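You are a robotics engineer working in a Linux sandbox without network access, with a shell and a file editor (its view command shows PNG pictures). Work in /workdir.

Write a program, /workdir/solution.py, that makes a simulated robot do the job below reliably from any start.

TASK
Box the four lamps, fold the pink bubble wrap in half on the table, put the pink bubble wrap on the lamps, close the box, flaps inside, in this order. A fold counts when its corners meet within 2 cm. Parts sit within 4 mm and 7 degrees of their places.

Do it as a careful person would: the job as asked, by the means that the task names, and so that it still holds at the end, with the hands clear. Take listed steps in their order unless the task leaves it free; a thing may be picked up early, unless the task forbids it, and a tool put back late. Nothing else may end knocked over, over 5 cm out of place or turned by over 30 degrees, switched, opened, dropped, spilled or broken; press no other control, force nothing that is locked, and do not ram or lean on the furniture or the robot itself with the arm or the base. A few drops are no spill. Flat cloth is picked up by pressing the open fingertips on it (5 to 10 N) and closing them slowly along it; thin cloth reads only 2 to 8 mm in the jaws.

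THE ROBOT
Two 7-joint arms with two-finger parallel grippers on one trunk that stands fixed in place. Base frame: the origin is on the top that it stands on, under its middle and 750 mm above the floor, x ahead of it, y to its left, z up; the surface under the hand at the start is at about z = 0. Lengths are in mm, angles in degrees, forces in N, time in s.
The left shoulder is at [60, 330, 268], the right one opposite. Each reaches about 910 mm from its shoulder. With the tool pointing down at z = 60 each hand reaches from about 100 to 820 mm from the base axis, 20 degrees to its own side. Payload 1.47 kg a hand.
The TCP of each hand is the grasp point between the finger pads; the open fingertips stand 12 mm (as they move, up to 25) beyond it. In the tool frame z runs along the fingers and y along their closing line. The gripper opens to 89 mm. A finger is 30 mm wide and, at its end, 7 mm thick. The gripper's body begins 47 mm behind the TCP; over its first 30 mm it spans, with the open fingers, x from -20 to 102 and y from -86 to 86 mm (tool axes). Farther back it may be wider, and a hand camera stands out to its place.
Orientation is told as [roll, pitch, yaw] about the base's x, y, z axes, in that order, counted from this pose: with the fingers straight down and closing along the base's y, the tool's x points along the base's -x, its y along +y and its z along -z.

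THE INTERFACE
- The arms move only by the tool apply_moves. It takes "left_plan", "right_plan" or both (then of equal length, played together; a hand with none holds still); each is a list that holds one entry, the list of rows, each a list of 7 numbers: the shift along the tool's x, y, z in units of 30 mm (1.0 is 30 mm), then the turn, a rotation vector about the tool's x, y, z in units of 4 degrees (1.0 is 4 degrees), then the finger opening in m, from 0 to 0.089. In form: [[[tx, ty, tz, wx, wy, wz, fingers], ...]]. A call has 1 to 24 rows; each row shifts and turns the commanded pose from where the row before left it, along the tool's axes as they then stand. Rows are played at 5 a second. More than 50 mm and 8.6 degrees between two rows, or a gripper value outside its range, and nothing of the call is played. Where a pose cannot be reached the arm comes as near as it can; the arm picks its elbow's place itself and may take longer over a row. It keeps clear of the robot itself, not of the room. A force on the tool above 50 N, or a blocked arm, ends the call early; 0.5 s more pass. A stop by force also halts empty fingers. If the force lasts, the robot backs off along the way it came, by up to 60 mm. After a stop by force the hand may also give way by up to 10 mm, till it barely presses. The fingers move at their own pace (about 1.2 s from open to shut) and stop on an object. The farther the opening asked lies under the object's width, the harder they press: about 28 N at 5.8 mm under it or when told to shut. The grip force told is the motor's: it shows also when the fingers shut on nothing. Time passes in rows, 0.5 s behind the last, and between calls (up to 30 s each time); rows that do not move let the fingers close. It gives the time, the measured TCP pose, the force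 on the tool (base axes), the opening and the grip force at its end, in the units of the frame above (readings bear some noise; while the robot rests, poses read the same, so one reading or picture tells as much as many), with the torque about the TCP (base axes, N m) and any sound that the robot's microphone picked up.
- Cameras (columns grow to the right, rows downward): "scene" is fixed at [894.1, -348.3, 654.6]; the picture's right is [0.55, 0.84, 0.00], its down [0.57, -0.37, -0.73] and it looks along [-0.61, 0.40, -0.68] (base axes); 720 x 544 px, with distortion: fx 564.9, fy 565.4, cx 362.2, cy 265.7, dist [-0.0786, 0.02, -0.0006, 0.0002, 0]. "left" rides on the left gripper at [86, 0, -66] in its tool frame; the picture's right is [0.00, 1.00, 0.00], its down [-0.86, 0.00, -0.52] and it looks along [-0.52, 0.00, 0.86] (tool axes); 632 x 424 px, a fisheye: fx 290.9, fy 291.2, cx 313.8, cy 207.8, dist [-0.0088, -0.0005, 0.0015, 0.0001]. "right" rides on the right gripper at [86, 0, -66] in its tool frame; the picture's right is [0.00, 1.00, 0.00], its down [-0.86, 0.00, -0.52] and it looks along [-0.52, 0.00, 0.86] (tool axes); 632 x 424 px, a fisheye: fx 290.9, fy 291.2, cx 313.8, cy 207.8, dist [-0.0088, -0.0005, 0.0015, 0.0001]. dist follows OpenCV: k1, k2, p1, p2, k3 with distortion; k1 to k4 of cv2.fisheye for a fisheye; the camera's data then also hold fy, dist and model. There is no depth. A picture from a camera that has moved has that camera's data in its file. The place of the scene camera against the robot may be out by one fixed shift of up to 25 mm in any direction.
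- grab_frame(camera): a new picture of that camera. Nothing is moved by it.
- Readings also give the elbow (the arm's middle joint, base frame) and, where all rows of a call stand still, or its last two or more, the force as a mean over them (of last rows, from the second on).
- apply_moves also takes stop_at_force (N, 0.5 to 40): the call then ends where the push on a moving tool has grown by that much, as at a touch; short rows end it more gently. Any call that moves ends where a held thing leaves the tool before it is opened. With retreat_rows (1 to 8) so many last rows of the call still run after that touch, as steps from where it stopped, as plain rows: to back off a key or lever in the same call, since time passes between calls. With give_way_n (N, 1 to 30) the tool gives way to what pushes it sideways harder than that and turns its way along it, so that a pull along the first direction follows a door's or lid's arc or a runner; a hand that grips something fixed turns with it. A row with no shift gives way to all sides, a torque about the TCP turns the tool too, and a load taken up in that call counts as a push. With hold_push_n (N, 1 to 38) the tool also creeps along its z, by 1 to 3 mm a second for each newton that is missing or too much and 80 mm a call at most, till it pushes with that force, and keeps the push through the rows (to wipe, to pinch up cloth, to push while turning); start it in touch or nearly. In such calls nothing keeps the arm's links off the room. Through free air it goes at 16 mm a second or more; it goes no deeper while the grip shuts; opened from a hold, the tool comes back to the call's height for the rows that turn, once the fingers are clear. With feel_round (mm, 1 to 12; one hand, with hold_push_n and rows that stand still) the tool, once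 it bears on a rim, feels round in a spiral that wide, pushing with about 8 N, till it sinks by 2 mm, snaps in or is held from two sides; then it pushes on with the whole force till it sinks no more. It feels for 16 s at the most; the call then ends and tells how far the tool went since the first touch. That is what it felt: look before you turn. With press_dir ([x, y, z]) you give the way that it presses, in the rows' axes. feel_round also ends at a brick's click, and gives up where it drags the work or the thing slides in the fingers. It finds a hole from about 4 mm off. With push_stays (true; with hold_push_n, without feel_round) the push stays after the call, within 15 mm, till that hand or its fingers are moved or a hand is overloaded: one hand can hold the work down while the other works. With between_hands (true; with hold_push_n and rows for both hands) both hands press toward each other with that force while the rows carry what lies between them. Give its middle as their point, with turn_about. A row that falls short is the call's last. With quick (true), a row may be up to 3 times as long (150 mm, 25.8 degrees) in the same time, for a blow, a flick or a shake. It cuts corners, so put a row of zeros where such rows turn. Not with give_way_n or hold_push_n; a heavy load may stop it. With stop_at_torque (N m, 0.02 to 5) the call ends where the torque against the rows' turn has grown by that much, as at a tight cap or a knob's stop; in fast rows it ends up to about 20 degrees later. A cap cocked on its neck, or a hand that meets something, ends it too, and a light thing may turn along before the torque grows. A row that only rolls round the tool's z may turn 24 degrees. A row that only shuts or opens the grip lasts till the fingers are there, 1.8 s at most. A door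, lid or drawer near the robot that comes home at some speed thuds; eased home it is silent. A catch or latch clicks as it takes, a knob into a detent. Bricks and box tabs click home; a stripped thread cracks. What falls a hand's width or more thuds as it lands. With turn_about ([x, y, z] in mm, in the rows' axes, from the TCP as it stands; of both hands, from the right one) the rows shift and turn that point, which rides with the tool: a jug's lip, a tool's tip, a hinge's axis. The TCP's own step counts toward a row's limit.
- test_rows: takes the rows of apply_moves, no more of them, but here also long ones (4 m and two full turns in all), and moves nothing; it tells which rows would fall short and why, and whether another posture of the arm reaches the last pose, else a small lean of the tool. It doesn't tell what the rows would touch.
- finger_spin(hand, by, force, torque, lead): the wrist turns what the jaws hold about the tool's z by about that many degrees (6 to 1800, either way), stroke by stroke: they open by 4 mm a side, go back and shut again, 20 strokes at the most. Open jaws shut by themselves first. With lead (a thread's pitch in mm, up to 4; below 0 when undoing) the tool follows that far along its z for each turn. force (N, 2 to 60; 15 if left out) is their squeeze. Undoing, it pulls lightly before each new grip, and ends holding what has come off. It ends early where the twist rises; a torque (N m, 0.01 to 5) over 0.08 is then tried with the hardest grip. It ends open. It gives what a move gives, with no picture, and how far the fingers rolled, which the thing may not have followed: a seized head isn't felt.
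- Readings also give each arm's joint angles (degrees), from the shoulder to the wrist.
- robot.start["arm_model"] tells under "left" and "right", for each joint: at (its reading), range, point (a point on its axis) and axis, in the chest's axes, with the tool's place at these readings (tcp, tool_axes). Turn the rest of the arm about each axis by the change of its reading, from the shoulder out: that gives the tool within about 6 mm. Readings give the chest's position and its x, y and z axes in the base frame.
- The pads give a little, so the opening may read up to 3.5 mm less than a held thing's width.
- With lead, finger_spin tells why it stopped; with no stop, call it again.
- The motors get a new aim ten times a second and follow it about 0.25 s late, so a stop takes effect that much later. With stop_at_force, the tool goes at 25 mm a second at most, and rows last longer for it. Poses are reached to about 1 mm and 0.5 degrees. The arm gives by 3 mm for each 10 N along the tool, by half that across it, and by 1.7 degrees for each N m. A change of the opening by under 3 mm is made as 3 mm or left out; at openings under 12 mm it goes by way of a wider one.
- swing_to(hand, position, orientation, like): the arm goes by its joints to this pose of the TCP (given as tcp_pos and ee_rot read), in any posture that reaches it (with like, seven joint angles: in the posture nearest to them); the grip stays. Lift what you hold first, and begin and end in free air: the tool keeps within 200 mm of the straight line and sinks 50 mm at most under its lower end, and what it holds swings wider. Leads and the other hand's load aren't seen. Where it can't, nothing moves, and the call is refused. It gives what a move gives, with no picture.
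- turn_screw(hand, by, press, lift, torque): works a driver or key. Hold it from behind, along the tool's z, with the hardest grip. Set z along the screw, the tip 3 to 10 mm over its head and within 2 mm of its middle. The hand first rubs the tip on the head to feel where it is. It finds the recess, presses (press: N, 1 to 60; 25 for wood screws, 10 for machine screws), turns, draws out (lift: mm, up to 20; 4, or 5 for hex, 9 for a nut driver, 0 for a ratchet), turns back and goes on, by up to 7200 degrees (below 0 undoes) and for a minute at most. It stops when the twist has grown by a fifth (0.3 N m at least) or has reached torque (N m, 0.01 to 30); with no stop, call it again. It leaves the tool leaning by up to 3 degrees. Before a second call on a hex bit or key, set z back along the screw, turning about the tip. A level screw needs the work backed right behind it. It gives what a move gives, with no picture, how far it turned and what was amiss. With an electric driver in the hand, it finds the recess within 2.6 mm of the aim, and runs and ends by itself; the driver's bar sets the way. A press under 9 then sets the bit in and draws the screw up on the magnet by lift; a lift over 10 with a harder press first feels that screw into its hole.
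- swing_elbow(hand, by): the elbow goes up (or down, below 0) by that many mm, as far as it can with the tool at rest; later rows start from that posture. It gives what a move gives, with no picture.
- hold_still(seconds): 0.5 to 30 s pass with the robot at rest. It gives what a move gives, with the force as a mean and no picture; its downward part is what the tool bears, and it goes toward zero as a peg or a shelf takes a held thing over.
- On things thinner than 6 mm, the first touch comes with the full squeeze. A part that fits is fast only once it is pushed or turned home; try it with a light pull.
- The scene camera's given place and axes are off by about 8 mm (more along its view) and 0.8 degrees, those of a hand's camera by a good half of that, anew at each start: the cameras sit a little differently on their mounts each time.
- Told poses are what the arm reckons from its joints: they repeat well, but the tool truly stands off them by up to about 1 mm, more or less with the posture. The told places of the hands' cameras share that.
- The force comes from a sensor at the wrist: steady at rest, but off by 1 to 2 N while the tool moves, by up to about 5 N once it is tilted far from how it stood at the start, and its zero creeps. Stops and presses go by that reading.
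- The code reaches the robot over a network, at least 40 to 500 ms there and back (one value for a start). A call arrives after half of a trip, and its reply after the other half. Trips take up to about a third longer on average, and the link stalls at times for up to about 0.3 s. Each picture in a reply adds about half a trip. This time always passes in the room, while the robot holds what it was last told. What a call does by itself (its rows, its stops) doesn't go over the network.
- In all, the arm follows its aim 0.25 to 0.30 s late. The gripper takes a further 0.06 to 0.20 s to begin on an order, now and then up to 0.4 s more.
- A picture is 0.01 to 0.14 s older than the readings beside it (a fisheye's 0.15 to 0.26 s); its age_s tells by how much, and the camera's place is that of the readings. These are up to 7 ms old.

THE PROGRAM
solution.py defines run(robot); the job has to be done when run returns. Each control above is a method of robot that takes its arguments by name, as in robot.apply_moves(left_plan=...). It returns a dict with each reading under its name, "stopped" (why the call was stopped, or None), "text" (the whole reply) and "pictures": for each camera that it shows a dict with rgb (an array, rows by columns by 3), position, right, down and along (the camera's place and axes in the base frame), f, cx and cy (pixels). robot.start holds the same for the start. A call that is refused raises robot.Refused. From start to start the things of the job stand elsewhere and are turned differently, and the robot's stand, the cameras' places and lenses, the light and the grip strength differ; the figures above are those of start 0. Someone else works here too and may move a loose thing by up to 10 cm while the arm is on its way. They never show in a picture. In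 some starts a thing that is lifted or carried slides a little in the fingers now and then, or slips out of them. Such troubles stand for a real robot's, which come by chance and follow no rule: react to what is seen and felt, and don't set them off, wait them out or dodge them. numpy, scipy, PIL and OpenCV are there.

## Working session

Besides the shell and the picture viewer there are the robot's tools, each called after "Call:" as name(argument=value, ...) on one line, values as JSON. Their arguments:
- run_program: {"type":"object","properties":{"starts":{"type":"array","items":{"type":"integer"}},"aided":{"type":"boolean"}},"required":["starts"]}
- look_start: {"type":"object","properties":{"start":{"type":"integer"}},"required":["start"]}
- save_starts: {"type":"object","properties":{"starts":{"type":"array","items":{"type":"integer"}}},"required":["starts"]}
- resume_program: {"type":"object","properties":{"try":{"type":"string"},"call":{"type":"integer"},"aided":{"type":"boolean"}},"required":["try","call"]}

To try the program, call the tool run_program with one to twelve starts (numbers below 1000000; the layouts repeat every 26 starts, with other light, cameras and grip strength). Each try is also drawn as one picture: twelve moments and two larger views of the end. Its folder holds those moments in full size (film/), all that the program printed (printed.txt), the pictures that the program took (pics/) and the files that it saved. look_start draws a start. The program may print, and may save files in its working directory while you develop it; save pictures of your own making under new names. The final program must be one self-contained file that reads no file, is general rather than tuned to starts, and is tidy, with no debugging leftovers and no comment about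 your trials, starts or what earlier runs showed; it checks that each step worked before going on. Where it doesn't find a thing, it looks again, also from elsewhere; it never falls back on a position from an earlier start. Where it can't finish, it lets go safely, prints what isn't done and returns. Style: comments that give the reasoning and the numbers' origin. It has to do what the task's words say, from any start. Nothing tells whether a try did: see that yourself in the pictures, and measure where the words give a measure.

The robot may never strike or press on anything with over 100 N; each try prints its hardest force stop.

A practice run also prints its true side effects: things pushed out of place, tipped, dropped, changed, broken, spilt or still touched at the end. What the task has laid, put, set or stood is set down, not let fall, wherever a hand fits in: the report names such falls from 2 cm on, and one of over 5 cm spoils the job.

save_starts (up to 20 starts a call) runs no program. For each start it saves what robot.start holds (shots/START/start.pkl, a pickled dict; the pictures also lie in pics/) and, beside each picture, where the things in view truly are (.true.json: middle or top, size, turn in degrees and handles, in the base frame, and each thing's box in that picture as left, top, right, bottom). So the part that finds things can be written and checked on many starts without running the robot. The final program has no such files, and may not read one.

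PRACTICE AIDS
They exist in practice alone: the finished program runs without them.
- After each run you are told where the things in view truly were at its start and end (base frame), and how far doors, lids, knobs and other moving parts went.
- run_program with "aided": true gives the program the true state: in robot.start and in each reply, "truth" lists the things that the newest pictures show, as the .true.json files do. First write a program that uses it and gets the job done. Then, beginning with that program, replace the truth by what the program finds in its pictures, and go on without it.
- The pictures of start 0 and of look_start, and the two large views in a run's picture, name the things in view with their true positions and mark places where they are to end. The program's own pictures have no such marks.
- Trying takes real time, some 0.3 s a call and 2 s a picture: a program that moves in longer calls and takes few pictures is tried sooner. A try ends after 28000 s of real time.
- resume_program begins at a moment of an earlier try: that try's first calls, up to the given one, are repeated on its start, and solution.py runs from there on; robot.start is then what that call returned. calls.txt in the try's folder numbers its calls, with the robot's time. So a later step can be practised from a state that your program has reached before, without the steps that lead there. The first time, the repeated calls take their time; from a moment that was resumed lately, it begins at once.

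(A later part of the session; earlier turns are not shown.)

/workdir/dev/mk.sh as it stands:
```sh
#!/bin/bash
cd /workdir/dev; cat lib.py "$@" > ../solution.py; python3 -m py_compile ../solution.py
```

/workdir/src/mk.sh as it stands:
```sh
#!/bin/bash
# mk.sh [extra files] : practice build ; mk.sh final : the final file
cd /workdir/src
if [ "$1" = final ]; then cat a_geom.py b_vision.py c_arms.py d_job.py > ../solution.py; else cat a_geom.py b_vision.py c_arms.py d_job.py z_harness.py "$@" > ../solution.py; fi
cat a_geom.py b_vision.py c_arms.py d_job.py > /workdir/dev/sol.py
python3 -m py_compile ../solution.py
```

```bash
cd /workdir; ls; cat mk.sh; wc -l src/*.py; cat src/d_job.py
```

```text
__pycache__
dev
mk.sh
pics
runs
shots
solution.py
src
start0
x
#!/bin/bash
/workdir/src/mk.sh "$@"
  117 src/a_geom.py
  453 src/b_vision.py
  170 src/c_arms.py
  741 src/d_job.py
   33 src/r_state.py
   22 src/res.py
   92 src/z_harness.py
 1628 total
# ---------------------------------------------------------------- the job

def lower_tip(axes, opening):
    """From the TCP to the lower fingertip's inner edge, for a hand that leans in its closing plane."""
    return axes[:, 2] * tip(opening) - axes[:, 1] * np.sign(axes[2, 1]) * opening / 2


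def closing_about(point, axes, start, end, rows):
    """Waypoints that change the opening while the lower fingertip stays at a point."""
    return [To(point - lower_tip(axes, opening), axes, opening) for opening in np.linspace(start, end, rows + 1)[1:]]


def runs(flags):
    """(first, one past last) of each run of true values."""
    return np.flatnonzero(np.diff(np.r_[0, flags, 0])).reshape(-1, 2)


class Job:
    """The steps. The box is slid to two work places, both counted from the bin beside it:

    for packing, with its lid away from the robot, where it covers neither lamps nor wrap;
    for closing, with its lid to the left, so that one hand is at its front and one behind the lid.
    """

    def __init__(self, robot):
        self.arms = Arms(robot)
        self.bin = self.box = self.wrap = None  # parameters as last seen
        self.lane = None  # y of the packing place
        self.doubted = []  # where a close look found no lamp
        self.closing = False  # whether the flaps may have been moved

    # ------------------------------------------------------------ getting ready

    def get_ready(self):
        self.arms.park('left')
        self.survey()
        self.bring_box_to_pack()
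        self.box = self.calibrate('right', Box, self.box)
        self.arms.park('right')
        self.arms.cameras['left'].balance(self.arms.view('left', np.array([420., self.lane + 330, 0]), 500, 180))
        if self.see_wrap() is not FlatWrap:
            raise Setback('the wrap does not lie open')
        self.wrap = self.calibrate('left', FlatWrap, self.wrap)

    def wide_views(self, hand):
        """Views of the hand's half of the table from high up, one after the other."""
        sign = 1 if hand == 'left' else -1
        for x, y in ((380, 170), (400, 0), (380, 340)):
            yield self.arms.view(hand, np.array([x, sign * y, 0.]), 520, 180)

    def survey(self):
        for view in self.wide_views('right'):
            view.camera.balance(view)
            if self.bin is None:
                self.bin = locate(Bin, view)
            if self.box is None:
                self.box = locate(Box, view)
            if self.bin is not None and self.box is not None:
                break
        else:
            raise Setback('the box and the bin beside it were not both seen')
        # The flap on the bin's side (167 from the box's middle, x from 418 to 587) stays 20 off the rim.
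        out = Bin(self.bin).v * np.sign(Bin(self.bin).v[1])
        self.lane = self.bin[1] + max((130.5 - (x - self.bin[0]) * out[0]) / out[1] for x in (418, 587)) + 187

    def calibrate(self, hand, shape, pose):
        """Finds how a camera sits on its mount: the one mount for which views from all round agree."""
        camera = self.arms.cameras[hand]
        camera.calibrated = False
        for _ in range(2):
            views = []
            for distance, swing, tilt in ((420, 0, 0), (300, -80, 20), (270, 0, 0), (300, 80, 20)):
                toward = at_height(pose, 0) - SHOULDER[hand]
                target = SHOULDER[hand] + unit(toward) * min(norm(toward), 560) + UP * shape.height
                view = self.arms.view(hand, target, distance, heading(-toward) + swing, tilt)
                seen = locate(shape, view, pose)
                if seen is not None:
                    # The mount's error explains 20 mm at most; beyond that the thing was moved.
                    views = views + [view] if apart(seen, pose) < 20 else [view]
                    pose = seen
            if len(views) >= 3:
                fitted, support = fit(shape, views, pose)
                if support > .65:
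                    camera.calibrated = True
                    return fitted
        raise Setback(f'the views of the {hand} camera do not agree')

    # ------------------------------------------------------------ moving the box

    def spot_box(self, view):
        pose = locate(OpenLid if self.closing else Box, view, self.box)
        if pose is not None:
            self.box = pose
            learn_card(view, pose)
        return pose is not None

    def box_stayed(self, view):
        """A close look past a held thing shows too little to find the box, but enough to confirm it."""
        pose, support = fit(Box, [view], self.box)
        return support > .3 and apart(pose, self.box) < 6

    def see_box(self):
        """The right camera's view from above the box."""
        self.arms.park('left')

        def from_above():
            if self.closing:
                return self.arms.view('right', Box(self.box).at(0, 30, 50), 330, 180)
            return self.arms.view('right', at_height(self.box, 50), 300)

        before, view = self.box, from_above()
        if self.spot_box(view) and apart(before, self.box) < 40:
            return view
        if any(self.spot_box(wide) for wide in self.wide_views('right')):
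            view = from_above()
            if self.spot_box(view):
                return view
        raise Setback('the open box is not to be seen')

    def bring_box_to_pack(self):
        return self.bring_box(np.array([500., self.lane, 0]), -90)

    def bring_box_to_close(self, leeway=1):
        return self.bring_box(np.array([480., self.lane + 130, 0]), 0, leeway)

    def bring_box(self, spot, yaw, leeway=1):
        """Slides the box to a place unless it is there. Gives the view that shows it there."""
        turning_spot = np.array([430., self.lane + 35, 0])  # the flaps swing clear of the bin here
        for _ in range(5):
            view = self.see_box()
            box = Box(self.box)
            if apart(box.centre, spot) < 15 * leeway and abs(box.yaw - yaw) < 5 * leeway:
                return view
            # The gripper's body, 86 to each side, must clear the bin, and the arm its own shoulder.
            wall = box.at(0, -90, 0)
            lack = max(100 - Bin(self.bin).clearance(wall), 200 - apart(wall, SHOULDER['right']))
            if lack > 0:
                self.nudge_box(unit(turning_spot + (0, 40, 0) - box.centre), lack + 30)
            elif abs(box.yaw - yaw) > 15:
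                self.drag_box([(turning_spot, None), (turning_spot, yaw), (spot, yaw)])
            else:
                self.drag_box([(spot, yaw)])
        raise Setback('the box does not come to its work place')

    def nudge_box(self, direction, distance):
        """Pushes the box from inside with the shut fingers, their tips between lamps (45) and rim (60)."""
        arms, box = self.arms, Box(self.box)
        to_wall = min(85 / max(abs(direction @ box.u), 1e-3), 75 / max(abs(direction @ box.v), 1e-3))
        start = box.centre + direction * (to_wall - 25)
        arms.swing('right', start + UP * arms.SWING_HEIGHT, pointing_down(easy_yaw('right', start, box.yaw)))
        arms.go('right', To(start + UP * 100, opening=0, rows=6))
        if not arms.go('right', To(start + UP * 73), step=6, stop_at_force=6):
            arms.shift('right', direction * (25 + distance), step=12)
        arms.go('right', To(arms.place['right'] - direction * 10), To(arms.place['right'] + UP * 100, opening=OPEN))

    def drag_box(self, stations):
        """Slides the box through (middle, yaw) stations, held by the top 13 mm of its front wall."""
        arms, box = self.arms, Box(self.box)

        def grasp(centre, yaw, z):
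            return Frame([*centre[:2], yaw]).at(0, -90, z)

        def wrist_travel(flip):
            facing = azimuth('right', grasp(box.centre, box.yaw, 0))
            now = (box.yaw + flip - facing) % 360
            return max(abs(now - 180 + (0 if yaw is None else yaw - box.yaw)
                           - azimuth('right', grasp(centre, box.yaw if yaw is None else yaw, 0)) + facing)
                       for centre, yaw in [(box.centre, None), *stations])

        flip = min((0, 180), key=wrist_travel)
        arms.swing('right', grasp(box.centre, box.yaw, 230), pointing_down(box.yaw + flip))
        arms.grip('right', 40)
        if not self.spot_box(arms.look('right')) or apart(self.box, box.centre) > 25:
            return
        box = Box(self.box)
        arms.go('right', To(grasp(box.centre, box.yaw, 95), pointing_down(box.yaw + flip)))
        if arms.go('right', To(grasp(box.centre, box.yaw, 71)), step=6, stop_at_force=8):
            return
        arms.grip('right', 0)
        way, centre, yaw = [], box.centre, box.yaw
        for next_centre, next_yaw in stations:
            next_yaw = yaw if next_yaw is None else next_yaw
            count = int(abs(next_yaw - yaw) / 6) + 1
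            for k in np.arange(1, count + 1) / count:
                between = yaw + (next_yaw - yaw) * k
                way.append(To(grasp(centre + (next_centre - centre) * k, between, 71), pointing_down(between + flip)))
            centre, yaw = next_centre, next_yaw
        arms.go('right', *way, step=20)
        arms.grip('right', 24)
        arms.go('right', To(arms.place['right'] + UP * 45), To(at_height(arms.place['right'], 210), opening=OPEN))

    # ------------------------------------------------------------ the lamps

    def box_lamps(self):
        """Side by side the lamps take 186 of the 196 mm, and a finger needs 15 beside a wall.

        So the two wide ones go in first, one near each wall; the fingers then spread what is in
        the box to the walls before the next goes into the gap, the short one last.
        """
        spread_for = None
        for _ in range(12):
            view = self.bring_box_to_pack()
            filled = lamp_columns(view, Box(self.box)) > .5
            # One to four lamps show 47, 94, 129 and 169 wide.
            packed = int(np.searchsorted((20, 68, 111, 149), filled.sum()))
            if packed == 4:
                return
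            first, last = max(runs(~filled), key=lambda run: run[1] - run[0])
            shown = np.array([filled[:first].sum(), filled[last:].sum()])
            counts = np.round(shown / 43)
            gap = np.array([first, last - 1]) - Box.INSIDE + np.minimum(counts, 1) * (2, -2)
            widest_gap = (Box.INSIDE - shown - 4 * counts) * (-1, 1)
            if spread_for != packed and np.ptp(gap) < min(np.ptp(widest_gap), 100) - 4:
                self.spread(gap, widest_gap)
                spread_for = packed
                continue
            lamps = self.see_lamps(4 - packed)
            lamp = max(lamps, key=lambda pose: pose[4] if packed < 2 else pose[3])
            # The right arm reaches 700 with the fingers down.
            hand = 'right' if apart(lamp, SHOULDER['right']) < 690 else 'left'
            lamp = self.pick_lamp(hand, lamp)
            if self.draw_out(hand, lamp):
                continue
            play = max(0, (np.ptp(gap) - lamp[4] - Lamp.BULGE) / 2 - 15.5)
            try:
                self.put_lamp(hand, lamp, gap.mean() + (play if counts[1] <= counts[0] else -play))
            except Setback:
                self.put_back(hand, lamp)
                raise
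        raise Setback('the four lamps are not all in the box')

    def see_lamps(self, wanted):
        """The lamps outside the box and the bin; if some are missing, it looks from elsewhere."""
        def doubted(pose):
            return any(apart(pose, place) < 20 for place in self.doubted)

        def lamps_in(view, free_sides):
            return [pose for pose in find_lamps(view, free_sides) if pose[1] > self.bin[1] + 150]

        views, most = [], []
        for x, y, distance in ((300, 300, 400), (400, 220, 480), (240, 380, 380), (300, 60, 480)):
            toward = np.array([x, self.lane + y, 0.]) - SHOULDER['right']
            views.append(self.arms.view('right', SHOULDER['right'] + unit(toward) * min(norm(toward), 600), distance))
            Box(self.box).hide_in(views[-1])
            most = max(most, lamps_in(views[-1], 2), key=len)
            if len(most) >= wanted:
                break
        # The last resort is a lamp that lies close beside something.
        most = most or [pose for view in views for pose in lamps_in(view, 1) if not doubted(pose)]
        if not most:
            raise Setback('a lamp is not to be seen')
        return sorted(most, key=doubted)[:wanted]

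    @staticmethod
    def lamp_grasp_height(lamp):
        """The fingertips go below the lamp's widest part (21 high), to 13 above the table.

        The short lamp is held higher: it goes in last, where its neighbours stop the fingers early.
        """
        return (13 if lamp[3] > 142 else 17) + tip(lamp[4] + Lamp.BULGE)

    @staticmethod
    def crowding(hand, point):
        """How much too near the other arm a point is: a wrist is kept 190 from the other shoulder."""
        return max(0, 200 - apart(point, SHOULDER[OTHER[hand]]))

    def pick_lamp(self, hand, lamp):
        """Grips a lamp, by its middle if the hand can get there. Gives it as seen from close by."""
        arms = self.arms

        def grasp(z):
            points = [Frame(lamp).at(u, 0, z) for u in sorted(range(-50, 51, 10), key=abs)]
            return min(points, key=lambda point: self.crowding(hand, point))

        arms.park(OTHER[hand])
        yaw = easy_yaw(hand, grasp(0), lamp[2])
        arms.swing(hand, grasp(arms.SWING_HEIGHT), pointing_down(yaw))
        arms.go(hand, To(grasp(135), opening=lamp[4] + 20, rows=3))
        view = arms.look(hand)
        Box(self.box).hide_in(view)
        seen, support = fit(Lamp, [view], lamp, reaches=(24, 14, 6))
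        if support < .6 or abs(seen[3] - lamp[3]) > 14:
            self.doubted.append(lamp)
            raise Setback('the lamp is no longer where it was seen')
        lamp, width = seen, seen[4] + Lamp.BULGE
        yaw += wrapped(lamp[2] - yaw, 180)
        # A finger is 14 thick from 8 above its tip on, and the things here lie as little as 19 apart.
        arms.go(hand, To(grasp(76), pointing_down(yaw), width + 9))
        if arms.go(hand, To(grasp(self.lamp_grasp_height(lamp))), step=6, stop_at_force=3):
            arms.shift(hand, UP * 3)  # the fingertips come forward that much as they close
        tips = arms.tcp(hand)[2] - tip(width)
        if tips > 33:
            raise Setback('the fingers met something above the lamp')
        # The lamps are glass: 7 mm under their width holds with about 13 N, half the full squeeze.
        arms.go(hand, To(opening=width + 1, rows=2), To(opening=width - 7, rows=3), To())
        for _ in range(2):
< truncated lines 318-476 >
...  arms.go('left', To(spot + UP * 80, axes, opening), To(spot + UP * (tip(opening) + 14)))
        arms.go('left', To(spot + UP * (tip(opening) - 5)), step=3, stop_at_force=3)
        seen, support = fit(FlatWrap, [arms.look('left')], pose)
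        if support < .35 or apart(seen, pose) > 5:
            raise Setback('the wrap is no longer where it was seen')
        arms.go('left', To(), To(opening=0, rows=12), To(rows=2), hold_push_n=7)
        arms.go('left', To(arms.place['left'] + UP * 180, pointing_down(180)), step=20)
        if not self.holds_wrap(arms.look('left')):
            raise Setback('the wrap did not come up with the fingers')

    def holds_wrap(self, view):
        """The fold of a held sheet runs from between the fingertips toward the camera."""
        arms = self.arms
        x, z = np.meshgrid(np.arange(25., 70, 3), np.arange(10., 30, 3))
        points = arms.tcp('left') + np.stack([x, np.zeros(x.shape), z], -1) @ arms.tool_axes('left').T
        flat = fit(FlatWrap, [view], self.wrap[:3])[1] > .6
        return view.share(points, Camera.pink) > .5 and not flat

    def lay_folded(self):
        """The hanging edges touch the table together; the hand then draws the fold away and down."""
        arms = self.arms
        # Beyond where the open lid will lie (to 410 from the lane), and short of the other things.
        fold = Frame([540, self.lane + 545, 0])
        axes = leaning(180, fold.v, 45)

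        def tips_at(v, z):
            return To(fold.at(0, v, z) - axes[:, 2] * 24, axes)

        arms.go('left', tips_at(-165, 170), step=15, turn_step=6)
        arms.go('left', *[tips_at(v, z) for v, z in ((-115, 120), (-65, 70), (-25, 35), (0, 12))], step=12)
        # The loop swells as it is let go. The hand backs off with it, so as not to roll the upper half.
        point = arms.place['left'] + lower_tip(axes, 7)
        way = closing_about(point, axes, 7, 70, 8)
        arms.go('left', *[to._replace(place=to.place + fold.v * .7 * max(0, to.opening - 15)) for to in way])
        here = arms.place['left']
        arms.go('left', To(here + fold.v * 15 + UP * 2), To(here + fold.v * 25 + UP * 80), step=20)
        self.wrap = np.array([*fold.at(0, 10, 0)[:2], 0, *FoldedWrap.rest])

    def cover_lamps(self):
        if self.wrap_is_inside(self.bring_box_to_close()):
            return
        try:
            self.see_fold()
        except Setback:
            self.fold_wrap()
            self.bring_box_to_close()
            self.see_fold()
        self.take_by_fold()
        self.lay_in_box()
        if not self.wrap_is_inside(self.see_box()):
            raise Setback('the wrap does not lie inside the box')

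    def wrap_is_inside(self, view):
        box = Box(self.box)
        u, v = np.meshgrid(np.arange(-130, 131, 4), np.arange(-120, 121, 4))
        pink = view.chart(box.at(u, v, 62), Camera.pink) > 0
        return pink[(abs(u) < 60) & (abs(v) < 45)].mean() > .9 and pink[(abs(u) > 110) | (abs(v) > 103)].mean() < .02

    def take_by_fold(self):
        """One finger slides under the loop and stays still while the other comes down on it."""
        arms, sheet = self.arms, Frame(self.wrap)
        axes, opening = leaning(sheet.yaw + 180, sheet.v, 45), 66
        point = sheet.at(0, -self.DEPTH + self.K, 9)
        ready = point - lower_tip(axes, opening)
        arms.swing('left', at_height(ready + sheet.v * 45, arms.SWING_HEIGHT), axes)
        arms.go('left', To(ready + sheet.v * 45 + UP * 60, opening=opening), step=20)
        if fit(FoldedWrap, [arms.look('left')], self.wrap)[1] < .6:
            raise Setback('the wrap is no longer where it was seen')
        arms.go('left', To(ready + sheet.v * 40, rows=3), To(ready, rows=5))
        way = closing_about(point, axes, opening, 7, 10)
        arms.go('left', *[to._replace(place=to.place - sheet.v * np.interp(to.opening, (13, 48), (self.K, 0))) for to in way], To(opening=0, rows=3))
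        here = arms.place['left']
        arms.go('left', *[To(here + sheet.v * v + UP * z) for v, z in ((-30, 60), (-70, 170), (-75, 250))], step=15)

    def lay_in_box(self):
        """As on the table: the free edges touch the lamps near the front, the fold goes to the hinge."""
        arms = self.arms

        u = self.AIM_U

        def tip_at(v, z):
            box = Box(self.box)
            axes = leaning(box.yaw + 180, box.v, 45)
            return To(box.at(u, v, z) - lower_tip(axes, 7), axes)

        over_table = To(arms.place['left'])
        arms.go('left', tip_at(-25, 245), step=20)
        arms.wait(1)
        view = arms.look('left')
        if not self.holds_wrap(view):
            raise Setback('the wrap is not in the fingers')
        # The fold's end shows 80 to 87 from the fingers; anything else means that it has slid.
        x = np.arange(20., 130)
        points = arms.tcp('left') + np.stack([x, 0 * x, 0 * x + 10], -1) @ arms.tool_axes('left').T
        end = x[np.argmax(np.cumsum(view.chart(points, Camera.pink)))]
        u -= end - np.clip(end, 80, 87)
        view.hide_colour(Camera.pink)
        if not self.box_stayed(view):
            arms.go('left', over_table, step=20)
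            found = self.spot_box(arms.view('right', at_height(self.box, 50), 380))
            arms.park('right')
            if not found:
                self.lay_folded()
                raise Setback('the box is no longer where it was seen')
        box, axes = Box(self.box), tip_at(0, 0).axes
        way = (-25, 245), (-25, 205), (-22, 175), (0, 125), (22, 85), (self.LAY_V, 56)
        arms.go('left', *[tip_at(v, z) for v, z in way], step=12)
        opening = closing_about(box.at(u, *way[-1]), axes, 7, 70, 8)
        back = (box.v * 25 + UP * self.RISE) * self.ROLL
        arms.go('left', *[to._replace(place=to.place + back * np.clip((to.opening - 7) / 40, 0, 1)) for to in opening])
        here = arms.place['left'] - back
        arms.go('left', To(here + box.v * 25 + UP * self.RISE), To(here + box.v * 45 + UP * (20 + self.RISE)), step=10)
        arms.shift('left', box.v * 90 + UP * 120, step=20)

    # ------------------------------------------------------------ closing

    def close_box(self):
        if not (self.closing and self.see_lowered_lid()):
            self.fold_flaps()
            self.lower_lid()
        self.tuck_in()
        if not self.see_lowered_lid() or self.box[3] > 3.5:
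            raise Setback('the lid does not stay shut')

    def fold_flaps(self):
        self.closing = True
        # Each flap shoves the wrap's upper half sideways. The sheet's own skew is toward +u, so
        # the +u flap comes last and takes some of it back.
        for side in self.ORDER:
            if not self.flap_is_in(self.bring_box_to_close(leeway=2.5), side):
                self.fold_flap(side)
        view = self.see_box()
        if not all(self.flap_is_in(view, side) for side in (-1, 1)):
            raise Setback('a flap does not stay in')

    def flap_is_in(self, view, side):
        """Whether its outer face shows beyond the slot, where it would at 45 degrees or less."""
        v, r = np.meshgrid(np.arange(-60, 61, 5), np.arange(62, 73, 2))
        return view.share(Box(self.box).on_flap(side, 42, v, r), Camera.outer_card) > .5

    def fold_flap(self, side):
        """The shut fingers slide under the flap from the front, sweep it over and press it flat."""
        arms, box = self.arms, Box(self.box)
        axes = leaning(box.yaw + 90, -box.v, 40)

        def tips_at(u, v, z):
            return To(box.at(side * u, v, z) - axes[:, 2] * tip(0), axes, 0)

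        arms.swing('right', tips_at(150, -125, 190).place, axes)
        arms.go('right', tips_at(150, -125, 120)._replace(rows=5))
        if arms.go('right', tips_at(150, -125, 22), step=6, stop_at_force=6):
            raise Setback('the fingers met something in front of the flap')
        arc = (150, -72, 22), (148, -72, 50), (140, -70, 78), (122, -66, 98), (100, -60, 108), (72, -58, 102), (55, -58, 85)
        arms.go('right', *[tips_at(*point) for point in arc], step=14)
        arms.go('right', tips_at(50, -58, 71), step=5)
        arms.wait(3)  # the crease sets a little; let go, the flap springs back to about 36 degrees
        arms.go('right', tips_at(55, -58, 90), tips_at(70, -60, 130), tips_at(70, -90, 170), step=20)
        arms.grip('right', OPEN)

    def on_lid(self, angle):
        """Where the left hand's shut fingers, leant 40 degrees back, go to hold the lid at an angle.

        First their flat lifts the lid's end from below, then their tips push on its outer face,
        nearer to the hinge as it comes down, so as to leave room for the other hand.
        """
        box = Box(self.box)
        axes = leaning(box.yaw + 90, box.v, 40)
        outward = box.v * sind(angle) + UP * cosd(angle)
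        if angle > 130:
            point = box.on_lid(angle, 0, 176) + axes[:, 2] * 16 - axes[:, 0] * 16.5
        elif angle > 40:
            point = box.on_lid(angle, 0, 160) + outward * 1.5 - axes[:, 0] * 15
        else:
            point = box.on_lid(angle, 0, np.interp(angle, (12, 40), (150, 130))) + outward * 1.5 + axes[:, 0] * 15
        return To(point - axes[:, 2] * tip(0), axes, 0)

    def right_tips_at(self, v, z, lean, edge):
        """The right hand from the front, open to 80, with the upper (1) or lower (-1) edge of its tips at (v, z)."""
        box = Box(self.box)
        axes = leaning(box.yaw + 90, -box.v, lean)
        return To(box.at(0, v, z) - axes[:, 2] * tip(80) + axes[:, 0] * 15 * edge, axes, 80)

    def raise_lid(self):
        """Bends up a lid that has sagged nearly to the table, from its side, where there is room under it."""
        arms, box = self.arms, Box(self.box)
        axes = leaning(box.yaw + 180, -box.u, 40)

        def tips_at(u, angle):
            point = box.on_lid(angle, u, 110) - UP * 19 - axes[:, 2] * tip(0)
            return To(point, axes, 0)

        beside = tips_at(-135, 195)
        arms.swing('left', at_height(beside.place, arms.SWING_HEIGHT), axes)
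        arms.go('left', To(beside.place + UP * 40, opening=0, rows=6), beside._replace(rows=3))
        arms.go('left', *[tips_at(-90, angle) for angle in (195, 180, 165, 150, 135)], step=12)
        arms.wait(3)
        arms.go('left', *[tips_at(-90, angle) for angle in (150, 165, 180)], tips_at(-135, 180), step=12)

    def lower_lid(self):
        """The right hand holds both flaps down, one with each finger, till the lid is over them."""
        arms = self.arms
        if self.box[3] > 190:
            arms.park('right')
            self.raise_lid()
            self.see_box()
        box, hover = Box(self.box), self.right_tips_at(-72, 188, 45, -1)
        arms.swing('right', at_height(hover.place, max(hover.place[2], arms.SWING_HEIGHT)), hover.axes)
        arms.go('right', self.right_tips_at(-72, 150, 45, -1)._replace(rows=5))
        arms.go('right', self.right_tips_at(-72, 68, 45, -1), step=12)
        arms.go('right', self.right_tips_at(-72, 58, 45, -1), step=3)
        # The left fingers come in from beyond the tuck, 3 mm above the table.
        under = self.on_lid(188.5)
        behind = under.place + box.v * 50
        arms.swing('left', at_height(behind, 230), under.axes)
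        arms.go('left', To(behind + UP * 60, opening=0, rows=5), To(behind, rows=3), under._replace(rows=3))
        arms.go('left', *[self.on_lid(angle) for angle in np.linspace(188.5, 35, 22)[1:]], step=25)
        here = arms.place['right']
        arms.go('right', To(here + UP * 6), To(here + UP * 8 - box.v * 60), step=15)

    def tuck_in(self):
        """The tuck stands at 68 degrees and so points past the front wall; it has to be bent to 90."""
        arms = self.arms
        ready = {'right': self.right_tips_at(-135, 106, 55, 1), 'left': self.on_lid(35)}
        for hand, to in ready.items():
            if norm(arms.place[hand] - to.place) > 100:
                arms.swing(hand, at_height(to.place, 260), to.axes)
                arms.go(hand, to._replace(rows=6))
        arms.go('left', *[self.on_lid(angle) for angle in (28, 20, 14, 12.2)])
        arms.go('right', ready['right'])
        # Card springs back the less the longer it is held: first the lid's hinge and the flaps are set.
        arms.go('left', self.on_lid(4), step=6)
        arms.go('left', self.on_lid(-2), step=2, stop_at_force=2)
        arms.wait(30)
        arms.go('left', self.on_lid(12.2), step=12)
        # The right fingertips follow the tuck's end on its arc; then the lid comes down and they leave.
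        arc = [(-110, 106), (-104, 103), (-102, 95), (-99, 88), (-94, 81), (-89, 76)] + [(-84, 73)] * 4
        right = [self.right_tips_at(v, z, 55, 1) for v, z in arc + [(-105, 73), (-125, 73), (-125, 73)]]
        left = [self.on_lid(angle) for angle in [12.2] * 7 + [10.3, 7.7, 6.2, 3.9, 1.7, 0]]
        arms.play({'right': [to[:3] for to in right], 'left': [to[:3] for to in left]})
        arms.wait(30)
        arms.shift('left', UP * 28, step=1.5)  # eased off slowly, the lid gathers no speed to jump open
        arms.shift('left', UP * 62)
        arms.go('right', self.right_tips_at(-150, 200, 55, 1))

    def see_lowered_lid(self):
        self.arms.park('left')
        view = self.arms.view('right', at_height(self.box, 60), 300, 180)
        pose = locate(LoweredLid, view, np.r_[self.box[:3], LoweredLid.rest])
        if pose is not None:
            self.box = pose
        return pose is not None

    # ------------------------------------------------------------ when something went wrong

    def let_go(self):
        """Sets down whatever a hand may hold, opens it and lifts it clear."""
        arms = self.arms
        for hand in SHOULDER:
            if arms.squeeze(hand) > 4 and arms.width(hand) > 1:
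                arms.go(hand, To(at_height(arms.place[hand], min(40, arms.place[hand][2]))), step=6, stop_at_force=4)
                arms.grip(hand, min(arms.width(hand) + 16, OPEN))
            arms.rise(hand, arms.SWING_HEIGHT)
            arms.grip(hand, OPEN)


def run(robot):
    job = Job(robot)
    steps = [('make room and set up the cameras', job.get_ready, 3),
             ('box the four lamps', job.box_lamps, 7),
             ('fold the wrap in half', job.fold_wrap, 4),
             ('put the wrap on the lamps', job.cover_lamps, 4),
             ('close the box', job.close_box, 4)]
    for number, (name, step, attempts) in enumerate(steps):
        for _ in range(attempts):
            try:
                step()
                break
            except (Setback, ValueError) as setback:  # the second: a fit that ran wild
                print(f'Could not {name}: {setback}')
                try:
                    job.let_go()
                except Setback as second:
                    print(f'Could not lift the hands clear: {second}')
        else:
            print('Not done:', '; '.join(name for name, _, _ in steps[number:]))
            return
    print('Done.')
```

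```bash
cd /workdir; cat src/c_arms.py; cat src/a_geom.py
```

```text
# ---------------------------------------------------------------- moving

# A waypoint. What is None stays as it was; `rows` is the least number of rows (0.2 s each).
To = namedtuple('To', 'place axes opening rows', defaults=(None, None, None, 1))


class Arms:
    """Turns waypoints in the base frame into the robot's rows, and keeps the latest readings."""
    # Beside the work, out of the other hand's way and of its pictures.
    PARKED = {'left': np.array([250., 590., 320.]), 'right': np.array([330., -480., 300.])}
    # A swing may sink 50 mm; from here the fingertips still clear the bin (130), the highest thing.
    SWING_HEIGHT = 210

    def __init__(self, robot):
        self.robot, self.reading = robot, robot.start
        self.models, self.chest = robot.start['arm_model'], np.array(robot.start['chest position'], float)
        self.cameras = {hand: Camera() for hand in SHOULDER}
        self.place, self.axes = {}, {}  # as last commanded
        self.opening = {hand: OPEN for hand in SHOULDER}
        for hand in SHOULDER:
            self._adopt(hand)

    def tcp(self, hand):
        return np.array(self.reading[hand + '_tcp_pos'], float)

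    def tool_axes(self, hand):
        return Rotation.from_euler('xyz', self.reading[hand + '_ee_rot'], degrees=True).as_matrix() @ FINGERS_DOWN

    def width(self, hand):
        return self.reading[hand + '_grip_width']

    def squeeze(self, hand):
        return self.reading[hand + '_grasp_force']

    def _adopt(self, hand):
        self.place[hand], self.axes[hand] = self.tcp(hand), self.tool_axes(hand)

    def _call(self, control, **arguments):
        try:
            reply = getattr(self.robot, control)(**arguments)
        except self.robot.Refused as refusal:
            raise Setback(f'{control} was refused: {refusal}') from None
        if 'left_tcp_pos' in reply:
            self.reading = reply
        return reply

    def wait(self, seconds):
        self._call('hold_still', seconds=seconds)

    def look(self, hand):
        """A picture lags its readings by up to 0.26 s, so the hand rests first."""
        self.wait(.5)
        picture = self._call('grab_frame', camera=hand)['pictures'][hand]
        return View(self.cameras[hand], picture, self.tcp(hand), self.tool_axes(hand), self.width(hand))

    def poses(self, hand, way, step=45, turn_step=8):
        """One (place, axes, opening) a row. The yaw goes the way round that the last joint allows."""
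        place, axes, opening = self.place[hand], self.axes[hand], self.opening[hand]
        yaw, lean = yaw_and_lean(axes)
        last_joint = self.reading[hand + '_joint angles'][6]
        wound = azimuth(hand, place, axes) + 180 + (last_joint if hand == 'left' else -last_joint)
        yaw = wound + wrapped(yaw - wound)
        poses = []
        for to in way:
            new_place = place if to.place is None else np.asarray(to.place, float)
            new_opening = opening if to.opening is None else to.opening
            new_yaw, new_lean = yaw, lean
            if to.axes is not None:
                new_yaw, new_lean = yaw_and_lean(to.axes)
                facing = azimuth(hand, new_place, to.axes)
                new_yaw = facing + (new_yaw - facing) % 360
            angle = abs(new_yaw - yaw) + np.degrees(norm(new_lean - lean))
            count = max(to.rows, int(np.ceil(max(norm(new_place - place) / step, angle / turn_step) - 1e-6)))
            for k in np.arange(1, count + 1) / count:
                tilt = Rotation.from_rotvec(lean + (new_lean - lean) * k).as_matrix()
                poses.append((place + (new_place - place) * k, tilt @ pointing_down(yaw + (new_yaw - yaw) * k),
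                              opening + (new_opening - opening) * k))
            place, opening, yaw, lean = new_place, new_opening, new_yaw, new_lean
        return poses

    def _rows(self, hand, poses):
        place, axes, rows = self.place[hand], self.axes[hand], []
        for new_place, new_axes, opening in poses:
            spin = Rotation.from_matrix(axes.T @ new_axes).as_rotvec(degrees=True)
            row = *(axes.T @ (new_place - place) / 30), *(spin / 4), np.clip(opening, 0, OPEN) / 1000
            rows.append([float(number) for number in row])
            place, axes = new_place, new_axes
        return rows

    def play(self, plans, **options):
        """Plays equally long lists of poses, one for each hand. True if an asked-for touch ended it."""
        for first in range(0, len(next(iter(plans.values()))), 24):
            parts = {hand: poses[first:first + 24] for hand, poses in plans.items()}
            rows = {hand + '_plan': [self._rows(hand, poses)] for hand, poses in parts.items()}
            stopped = self._call('apply_moves', **rows, **options)['stopped']
            short = False
            for hand, poses in parts.items():
                self.place[hand], self.axes[hand], self.opening[hand] = poses[-1]
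                missed = norm(self.tcp(hand) - self.place[hand]) > 12
                if stopped or missed or 'hold_push_n' in options:
                    self._adopt(hand)
                short |= missed and 'hold_push_n' not in options
            if stopped and 'as was asked' in stopped:
                return True
            if stopped or short:
                raise Setback(stopped or 'a hand fell short of its aim')
        return False

    def go(self, hand, *way, step=45, turn_step=8, **options):
        return self.play({hand: self.poses(hand, way, step, turn_step)}, **options)

    def grip(self, hand, opening):
        self.go(hand, To(opening=opening))

    def shift(self, hand, by, **options):
        return self.go(hand, To(self.place[hand] + by), **options)

    def rise(self, hand, z):
        if self.place[hand][2] < z - 1:
            self.go(hand, To(at_height(self.place[hand], z)))

    def _posture(self, hand, place, axes):
        """Joint angles for a pose with the elbow straight up (third joint at 0), far from all limits."""
        model = self.models[hand]

        def error(free):
            spin, shift = np.eye(3), np.zeros(3)
            for rest, point, axis, angle in zip(model['at'], model['point'], model['axis'], np.insert(free, 2, 0)):
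                joint = turn(axis, angle - rest)
                spin, shift = spin @ joint, shift + spin @ (point - joint @ point)
            twist = Rotation.from_matrix(spin @ np.transpose(model['tool_axes']) @ axes.T).as_rotvec()
            return np.r_[spin @ model['tcp'] + shift + self.chest - place, 200 * twist]

        sign, facing = (1 if hand == 'right' else -1), azimuth(hand, place, axes)
        low, high = np.delete(model['range'], 2, 0).T
        seed = [sign * facing, 0, 115, 0, 65, sign * (180 - (yaw_and_lean(axes)[0] - facing) % 360)]
        best = least_squares(error, np.clip(seed, low + 1, high - 1), bounds=(low, high), max_nfev=60)
        return np.insert(best.x, 2, 0)

    def swing(self, hand, place, axes):
        """To a pose in free air by the joints, which also undoes any drift of the elbow."""
        self.rise(hand, self.SWING_HEIGHT)
        place = np.asarray(place, float)
        angles = Rotation.from_matrix(axes @ FINGERS_DOWN).as_euler('xyz', degrees=True)
        reply = self._call('swing_to', hand=hand, position=place.tolist(), orientation=angles.tolist(),
                           like=self._posture(hand, place, axes).tolist())
        self.place[hand], self.axes[hand] = place, axes
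        if reply['stopped'] or norm(self.tcp(hand) - place) > 12:
            self._adopt(hand)
            raise Setback(reply['stopped'] or 'a swing fell short of its aim')

    def park(self, hand):
        spot = self.PARKED[hand]
        if norm(self.place[hand] - spot) > 5:
            self.swing(hand, spot, pointing_down(azimuth(hand, spot) + 180))

    def view(self, hand, target, distance, bearing=None, tilt=0):
        """Looks at a point along a bearing (if none: back toward the shoulder), `tilt` off the vertical.

        The camera looks 31 degrees off the fingers. Leaning the hand by 21 of them puts the
        target a little above the picture's middle, clear of the fingers.
        """
        if bearing is None:
            bearing = heading(SHOULDER[hand] - target)
        axes = leaning(bearing, -level(bearing), tilt - 21)
        sight = level(bearing) * sind(tilt) - UP * cosd(tilt)
        self.swing(hand, target - sight * distance - axes @ CAMERA_IN_TOOL, axes)
        return self.look(hand)


"""Pack four wrapped lamps and a folded sheet of bubble wrap into a mailer box, and close it.

Everything is found with the two hand cameras: a coarse search by colour on a flat chart of the
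table, then a fit of the thing's known outline to the edges in the picture. Every step begins
with a look and ends with a check, so a step that went wrong can simply be begun again.
Lengths are in mm, angles in degrees, forces in N.
"""
from collections import namedtuple

import cv2
import numpy as np
from scipy.optimize import least_squares
from scipy.spatial.transform import Rotation

UP = np.array([0., 0., 1.])
FINGERS_DOWN = np.diag([-1., 1., -1.])  # the tool's axes at roll = pitch = yaw = 0
SHOULDER = {'left': np.array([60., 330., 0.]), 'right': np.array([60., -330., 0.])}
OTHER = {'left': 'right', 'right': 'left'}
CAMERA_IN_TOOL = np.array([86., 0., -66.])
OPEN = 89


class Setback(Exception):
    """A step did not work out."""


# ---------------------------------------------------------------- geometry

def sind(angle):
    return np.sin(np.radians(angle))


def cosd(angle):
    return np.cos(np.radians(angle))


def norm(vector):
    return float(np.linalg.norm(vector))


def unit(vector):
    return np.asarray(vector, float) / norm(vector)


def level(angle):
    """The level unit vector with this heading."""
    return np.array([cosd(angle), sind(angle), 0.])


def heading(vector):
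    return float(np.degrees(np.arctan2(vector[1], vector[0])))


def wrapped(angle, period=360):
    return (angle + period / 2) % period - period / 2


def at_height(point, z):
    return np.array([point[0], point[1], z], float)


def apart(a, b):
    """Distance along the table."""
    return norm(np.subtract(a[:2], b[:2]))


def turn(axis, angle):
    return Rotation.from_rotvec(unit(axis) * np.radians(angle)).as_matrix()


def pointing_down(yaw):
    """Fingers down; the camera is then on the side opposite to the heading `yaw`."""
    return turn(UP, yaw) @ FINGERS_DOWN


def leaning(yaw, toward, angle):
    """As pointing_down, with the wrist leant over toward a level direction."""
    return turn(np.cross(UP, toward), angle) @ pointing_down(yaw)


def yaw_and_lean(axes):
    """Undoes leaning(): the yaw, and the lean as a rotation vector."""
    axis = np.cross(-UP, axes[:, 2])
    lean = axis / max(norm(axis), 1e-9) * np.arctan2(norm(axis), -axes[2, 2])
    return heading(-Rotation.from_rotvec(-lean).apply(axes[:, 0])), lean


def azimuth(hand, point, axes=FINGERS_DOWN):
    """Heading from the shoulder to the wrist, which the arm model puts 247 mm behind the TCP."""
    return heading(point - axes[:, 2] * 247 - SHOULDER[hand])


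def easy_yaw(hand, point, yaw):
    """Of two opposite yaws the one with the camera outward, which keeps the last joint in mid range."""
    return yaw if abs(wrapped(yaw - azimuth(hand, point))) >= 90 else yaw + 180


def tip(opening):
    """How far the fingertips stand beyond the TCP: on their 55 mm links, 12 open and 25 shut."""
    return np.sqrt(55 ** 2 - (opening / 2 - 8.9) ** 2) - 30


class Frame:
    """Level axes of a thing on the table, from the (x, y, yaw) that begins its parameters."""

    def __init__(self, pose):
        self.centre, self.yaw = at_height(pose, 0), pose[2]
        self.u, self.v = level(self.yaw), level(self.yaw + 90)

    def at(self, u, v, z):
        u, v, z = (np.asarray(k, float)[..., None] for k in (u, v, z))
        return self.centre + u * self.u + v * self.v + z * UP

    def local(self, point):
        return (point - self.centre) @ self.u, (point - self.centre) @ self.v
```

```bash
cd /workdir; sed -n 280,450p src/d_job.py
```

```text
        Box(self.box).hide_in(view)
        seen, support = fit(Lamp, [view], lamp, reaches=(24, 14, 6))
        if support < .6 or abs(seen[3] - lamp[3]) > 14:
            self.doubted.append(lamp)
            raise Setback('the lamp is no longer where it was seen')
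        lamp, width = seen, seen[4] + Lamp.BULGE
        yaw += wrapped(lamp[2] - yaw, 180)
        # A finger is 14 thick from 8 above its tip on, and the things here lie as little as 19 apart.
        arms.go(hand, To(grasp(76), pointing_down(yaw), width + 9))
        if arms.go(hand, To(grasp(self.lamp_grasp_height(lamp))), step=6, stop_at_force=3):
            arms.shift(hand, UP * 3)  # the fingertips come forward that much as they close
        tips = arms.tcp(hand)[2] - tip(width)
        if tips > 33:
            raise Setback('the fingers met something above the lamp')
        # The lamps are glass: 7 mm under their width holds with about 13 N, half the full squeeze.
        arms.go(hand, To(opening=width + 1, rows=2), To(opening=width - 7, rows=3), To())
        for _ in range(2):
            if arms.squeeze(hand) < 7:
                arms.go(hand, To(opening=arms.opening[hand] - 3, rows=2), To())
        if arms.squeeze(hand) < 5:
            self.doubted.append(lamp)
            raise Setback('the fingers closed on no lamp')
        if tips > 21:
            # Held above its widest part it can't be carried, but it can be slid to the side with more room.
            room = table_beside(view, lamp, 12)
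            arms.shift(hand, Frame(lamp).v * (12 if room[1] > room[0] else -12), step=4)
            arms.grip(hand, width + 6)
            raise Setback('a finger had no room beside the lamp')
        return lamp

    def draw_out(self, hand, lamp):
        """If the held lamp lies partly under a flap or too near the other arm, slides it out and lets go."""
        arms, frame, box = self.arms, Frame(lamp), Box(self.box)
        for shift in sorted(range(-90, 91, 10), key=abs):
            margin = 15 if shift else 0  # a hidden end may be that much farther than it seems
            corners = [frame.at(shift + end * (lamp[3] / 2 + margin), side * lamp[4] / 2, 0) for end in (-1, 1) for side in (-1, 1)]
            crowded = any(self.crowding(hand, frame.at(shift + end * margin, 0, 0)) for end in (-1, 1))
            if not crowded and not any(box.covers(corner, 6) for corner in corners):
                break
        if shift:
            arms.shift(hand, frame.u * shift, step=12)
            arms.grip(hand, arms.width(hand) + 14)
            arms.rise(hand, 120)
        return bool(shift)

    def put_lamp(self, hand, lamp, u):
        arms, box, seat = self.arms, Box(self.box), self.lamp_grasp_height(lamp)
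        yaw = easy_yaw(hand, box.at(u, 0, 0), box.yaw + 90)
        over_box = To(box.at(u, 0, 120), pointing_down(yaw)), To(box.at(u, 0, seat + 68))

        def past_lamp(view):
            held = np.stack(np.meshgrid((-95, 95), (-28, 28), (seat - 42, seat)), -1).reshape(-1, 3)
            view.hide(arms.tcp(hand) + held @ arms.tool_axes(hand).T)
            return view

        arms.go(hand, To(at_height(arms.place[hand], 120), rows=3), *over_box)
        # One picture shows how the lamp sits in the fingers and whether the box is still there.
        view = arms.look(hand)
        offset = self.lamp_offset(hand, view, lamp, seat)
        if not self.box_stayed(past_lamp(view)):
            if not self.box_stayed(past_lamp(arms.view(hand, box.at(0, 0, 50), 330))):
                raise Setback('the box is no longer where it was seen')
            arms.go(hand, *over_box)
        if abs(offset) > 18:
            raise Setback('the lamp is held too far from its middle')
        forward = -level(yaw)
        aim = box.at(u, 0, 0) - forward * offset
        # The long lamps have 2.5 mm to spare at each end. Where one meets the rim (it then stops
        # over 30 high), it is tried a little to either side.
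        for dodge in (0, 4, -4, 9, -9):
            spot = aim + forward * dodge
            arms.go(hand, To(at_height(arms.place[hand], seat + 66)), To(spot + UP * (seat + 66), pointing_down(yaw)))
            arms.go(hand, To(spot + UP * (seat + 4)), step=5, stop_at_force=5)
            if arms.tcp(hand)[2] < seat + 30:
                arms.grip(hand, arms.width(hand) + 7)
                arms.shift(hand, UP * 60, step=15)
                return
        raise Setback('the lamp does not go into the box')

    def put_back(self, hand, lamp):
        """Sets a lamp that is still held down where it was taken from."""
        arms = self.arms
        if arms.squeeze(hand) > 4:
            seat = self.lamp_grasp_height(lamp)
            arms.rise(hand, 140)
            arms.go(hand, To(at_height(lamp, 140), pointing_down(easy_yaw(hand, at_height(lamp, 0), lamp[2]))))
            arms.go(hand, To(at_height(lamp, seat + 1)), step=6, stop_at_force=5)
            arms.grip(hand, arms.width(hand) + 14)

    def lamp_offset(self, hand, view, lamp, seat):
        """How far the held lamp's middle is from the TCP along the tool's x, by the end under the camera."""
        arms = self.arms
        if arms.squeeze(hand) < 4:
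            raise Setback('the lamp is not in the fingers')
        x, y = np.meshgrid(np.arange(25., 125), np.arange(-12., 13, 2))
        pixels = view.project(arms.tcp(hand) + np.stack([x, y, np.full(x.shape, seat - 18)], -1) @ arms.tool_axes(hand).T)
        blueness = np.median(chroma(view.sample(view.smooth, pixels)) @ Camera.BLUER, 0)
        # The film is 0.11 bluer than the card behind it, and half of that 2 mm before its end.
        film = (blueness > blueness[:20].mean() - .06) & view.sample(view.free, pixels).all(0)
        return x[0, np.argmin(film)] + 1 - lamp[3] / 2

    def spread(self, gap, widest_gap):
        """Opens the fingers (9 thick each) in a gap, so that they push the lamps to the walls."""
        arms, box = self.arms, Box(self.box)
        axes = pointing_down(easy_yaw('right', box.centre, box.yaw + 90))
        arms.swing('right', box.at(gap.mean(), 0, arms.SWING_HEIGHT), axes)
        arms.go('right', To(box.at(gap.mean(), 0, 85), opening=0, rows=6))
        arms.go('right', To(box.at(gap.mean(), 0, 38)), step=6, stop_at_force=5)
        opening = min(np.ptp(widest_gap) - 18, OPEN)
        arms.go('right', To(box.at(widest_gap.mean(), 0, arms.place['right'][2]), opening=opening, rows=10))
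        arms.go('right', To(opening=opening - 8, rows=2), To(arms.place['right'] + UP * 70))

    # ------------------------------------------------------------ the wrap

    SKEW, AIM_U, PINCH_V, DEPTH, ORDER, PUSH, LAY_V, ROLL, K, RISE = 9, 4, 0, 31, (-1, 1), 140.5, 39, 0, 8, 10

    def see_wrap(self):
        """Finds the wrap on the table with the left camera. Gives its shape, flat or folded."""
        arms = self.arms
        arms.park('right')
        for x, y, distance in ((500, 380, 420), (400, 250, 500), (450, 520, 500)):
            view = arms.view('left', np.array([x, self.lane + y, 0.]), distance, 180)
            Box(self.box).hide_in(view)
            for shape in (FlatWrap, FoldedWrap):
                self.wrap = locate(shape, view)
                if self.wrap is not None:
                    return shape
        raise Setback('the wrap is not to be seen lying open or folded')

    def fold_wrap(self):
        if self.see_wrap() is FlatWrap:
            if apart(self.box, (500, self.lane)) > 30:
                self.bring_box_to_pack()
                self.see_wrap()
            self.pinch_middle()
            self.lay_folded()
        self.see_fold()
        if self.wrap[4] > self.PUSH:
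            self.even_edges()
            self.see_fold()

    def even_edges(self):
        """The shut fingers push against the upper half's edge, which rolls back till both edges are level."""
        arms, sheet = self.arms, Frame(self.wrap)
        start = sheet.at(0, -self.wrap[4] - 22, tip(0))
        arms.swing('left', at_height(start, arms.SWING_HEIGHT), pointing_down(sheet.yaw + 180))
        arms.go('left', To(start + UP * 10, opening=0, rows=6))
        arms.go('left', To(start - UP * 6), step=3, stop_at_force=3)
        arms.shift('left', UP * .5 + sheet.v * 50, step=5)
        here = arms.place['left']
        arms.go('left', To(here - sheet.v * 12 + UP * 5), To(at_height(here - sheet.v * 12, 120)), To(opening=OPEN))
        self.wrap[:2] += sheet.v[:2] * 20

    def see_fold(self):
        """Looks at the folded wrap from straight above."""
        self.arms.park('right')
        view = self.arms.view('left', Frame(self.wrap).at(0, -75, 0), 280, 180)
        pose = locate(FoldedWrap, view, self.wrap)
        if pose is None:
            raise Setback('the wrap does not lie folded')
        self.wrap = pose
        return view

    def pinch_middle(self):
        """Pinched up in its middle, the sheet hangs in two equal halves."""
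        arms = self.arms
        # Pinched square, this sheet hangs askew; a turn of the jaws by 12 degrees evens that out.
        skew = self.SKEW
        arms.swing('left', at_height(self.wrap, arms.SWING_HEIGHT), pointing_down(self.wrap[2] + 180 + skew))
        pose = locate(FlatWrap, arms.look('left'), self.wrap)
        if pose is None or apart(pose, self.wrap) > 30:
```

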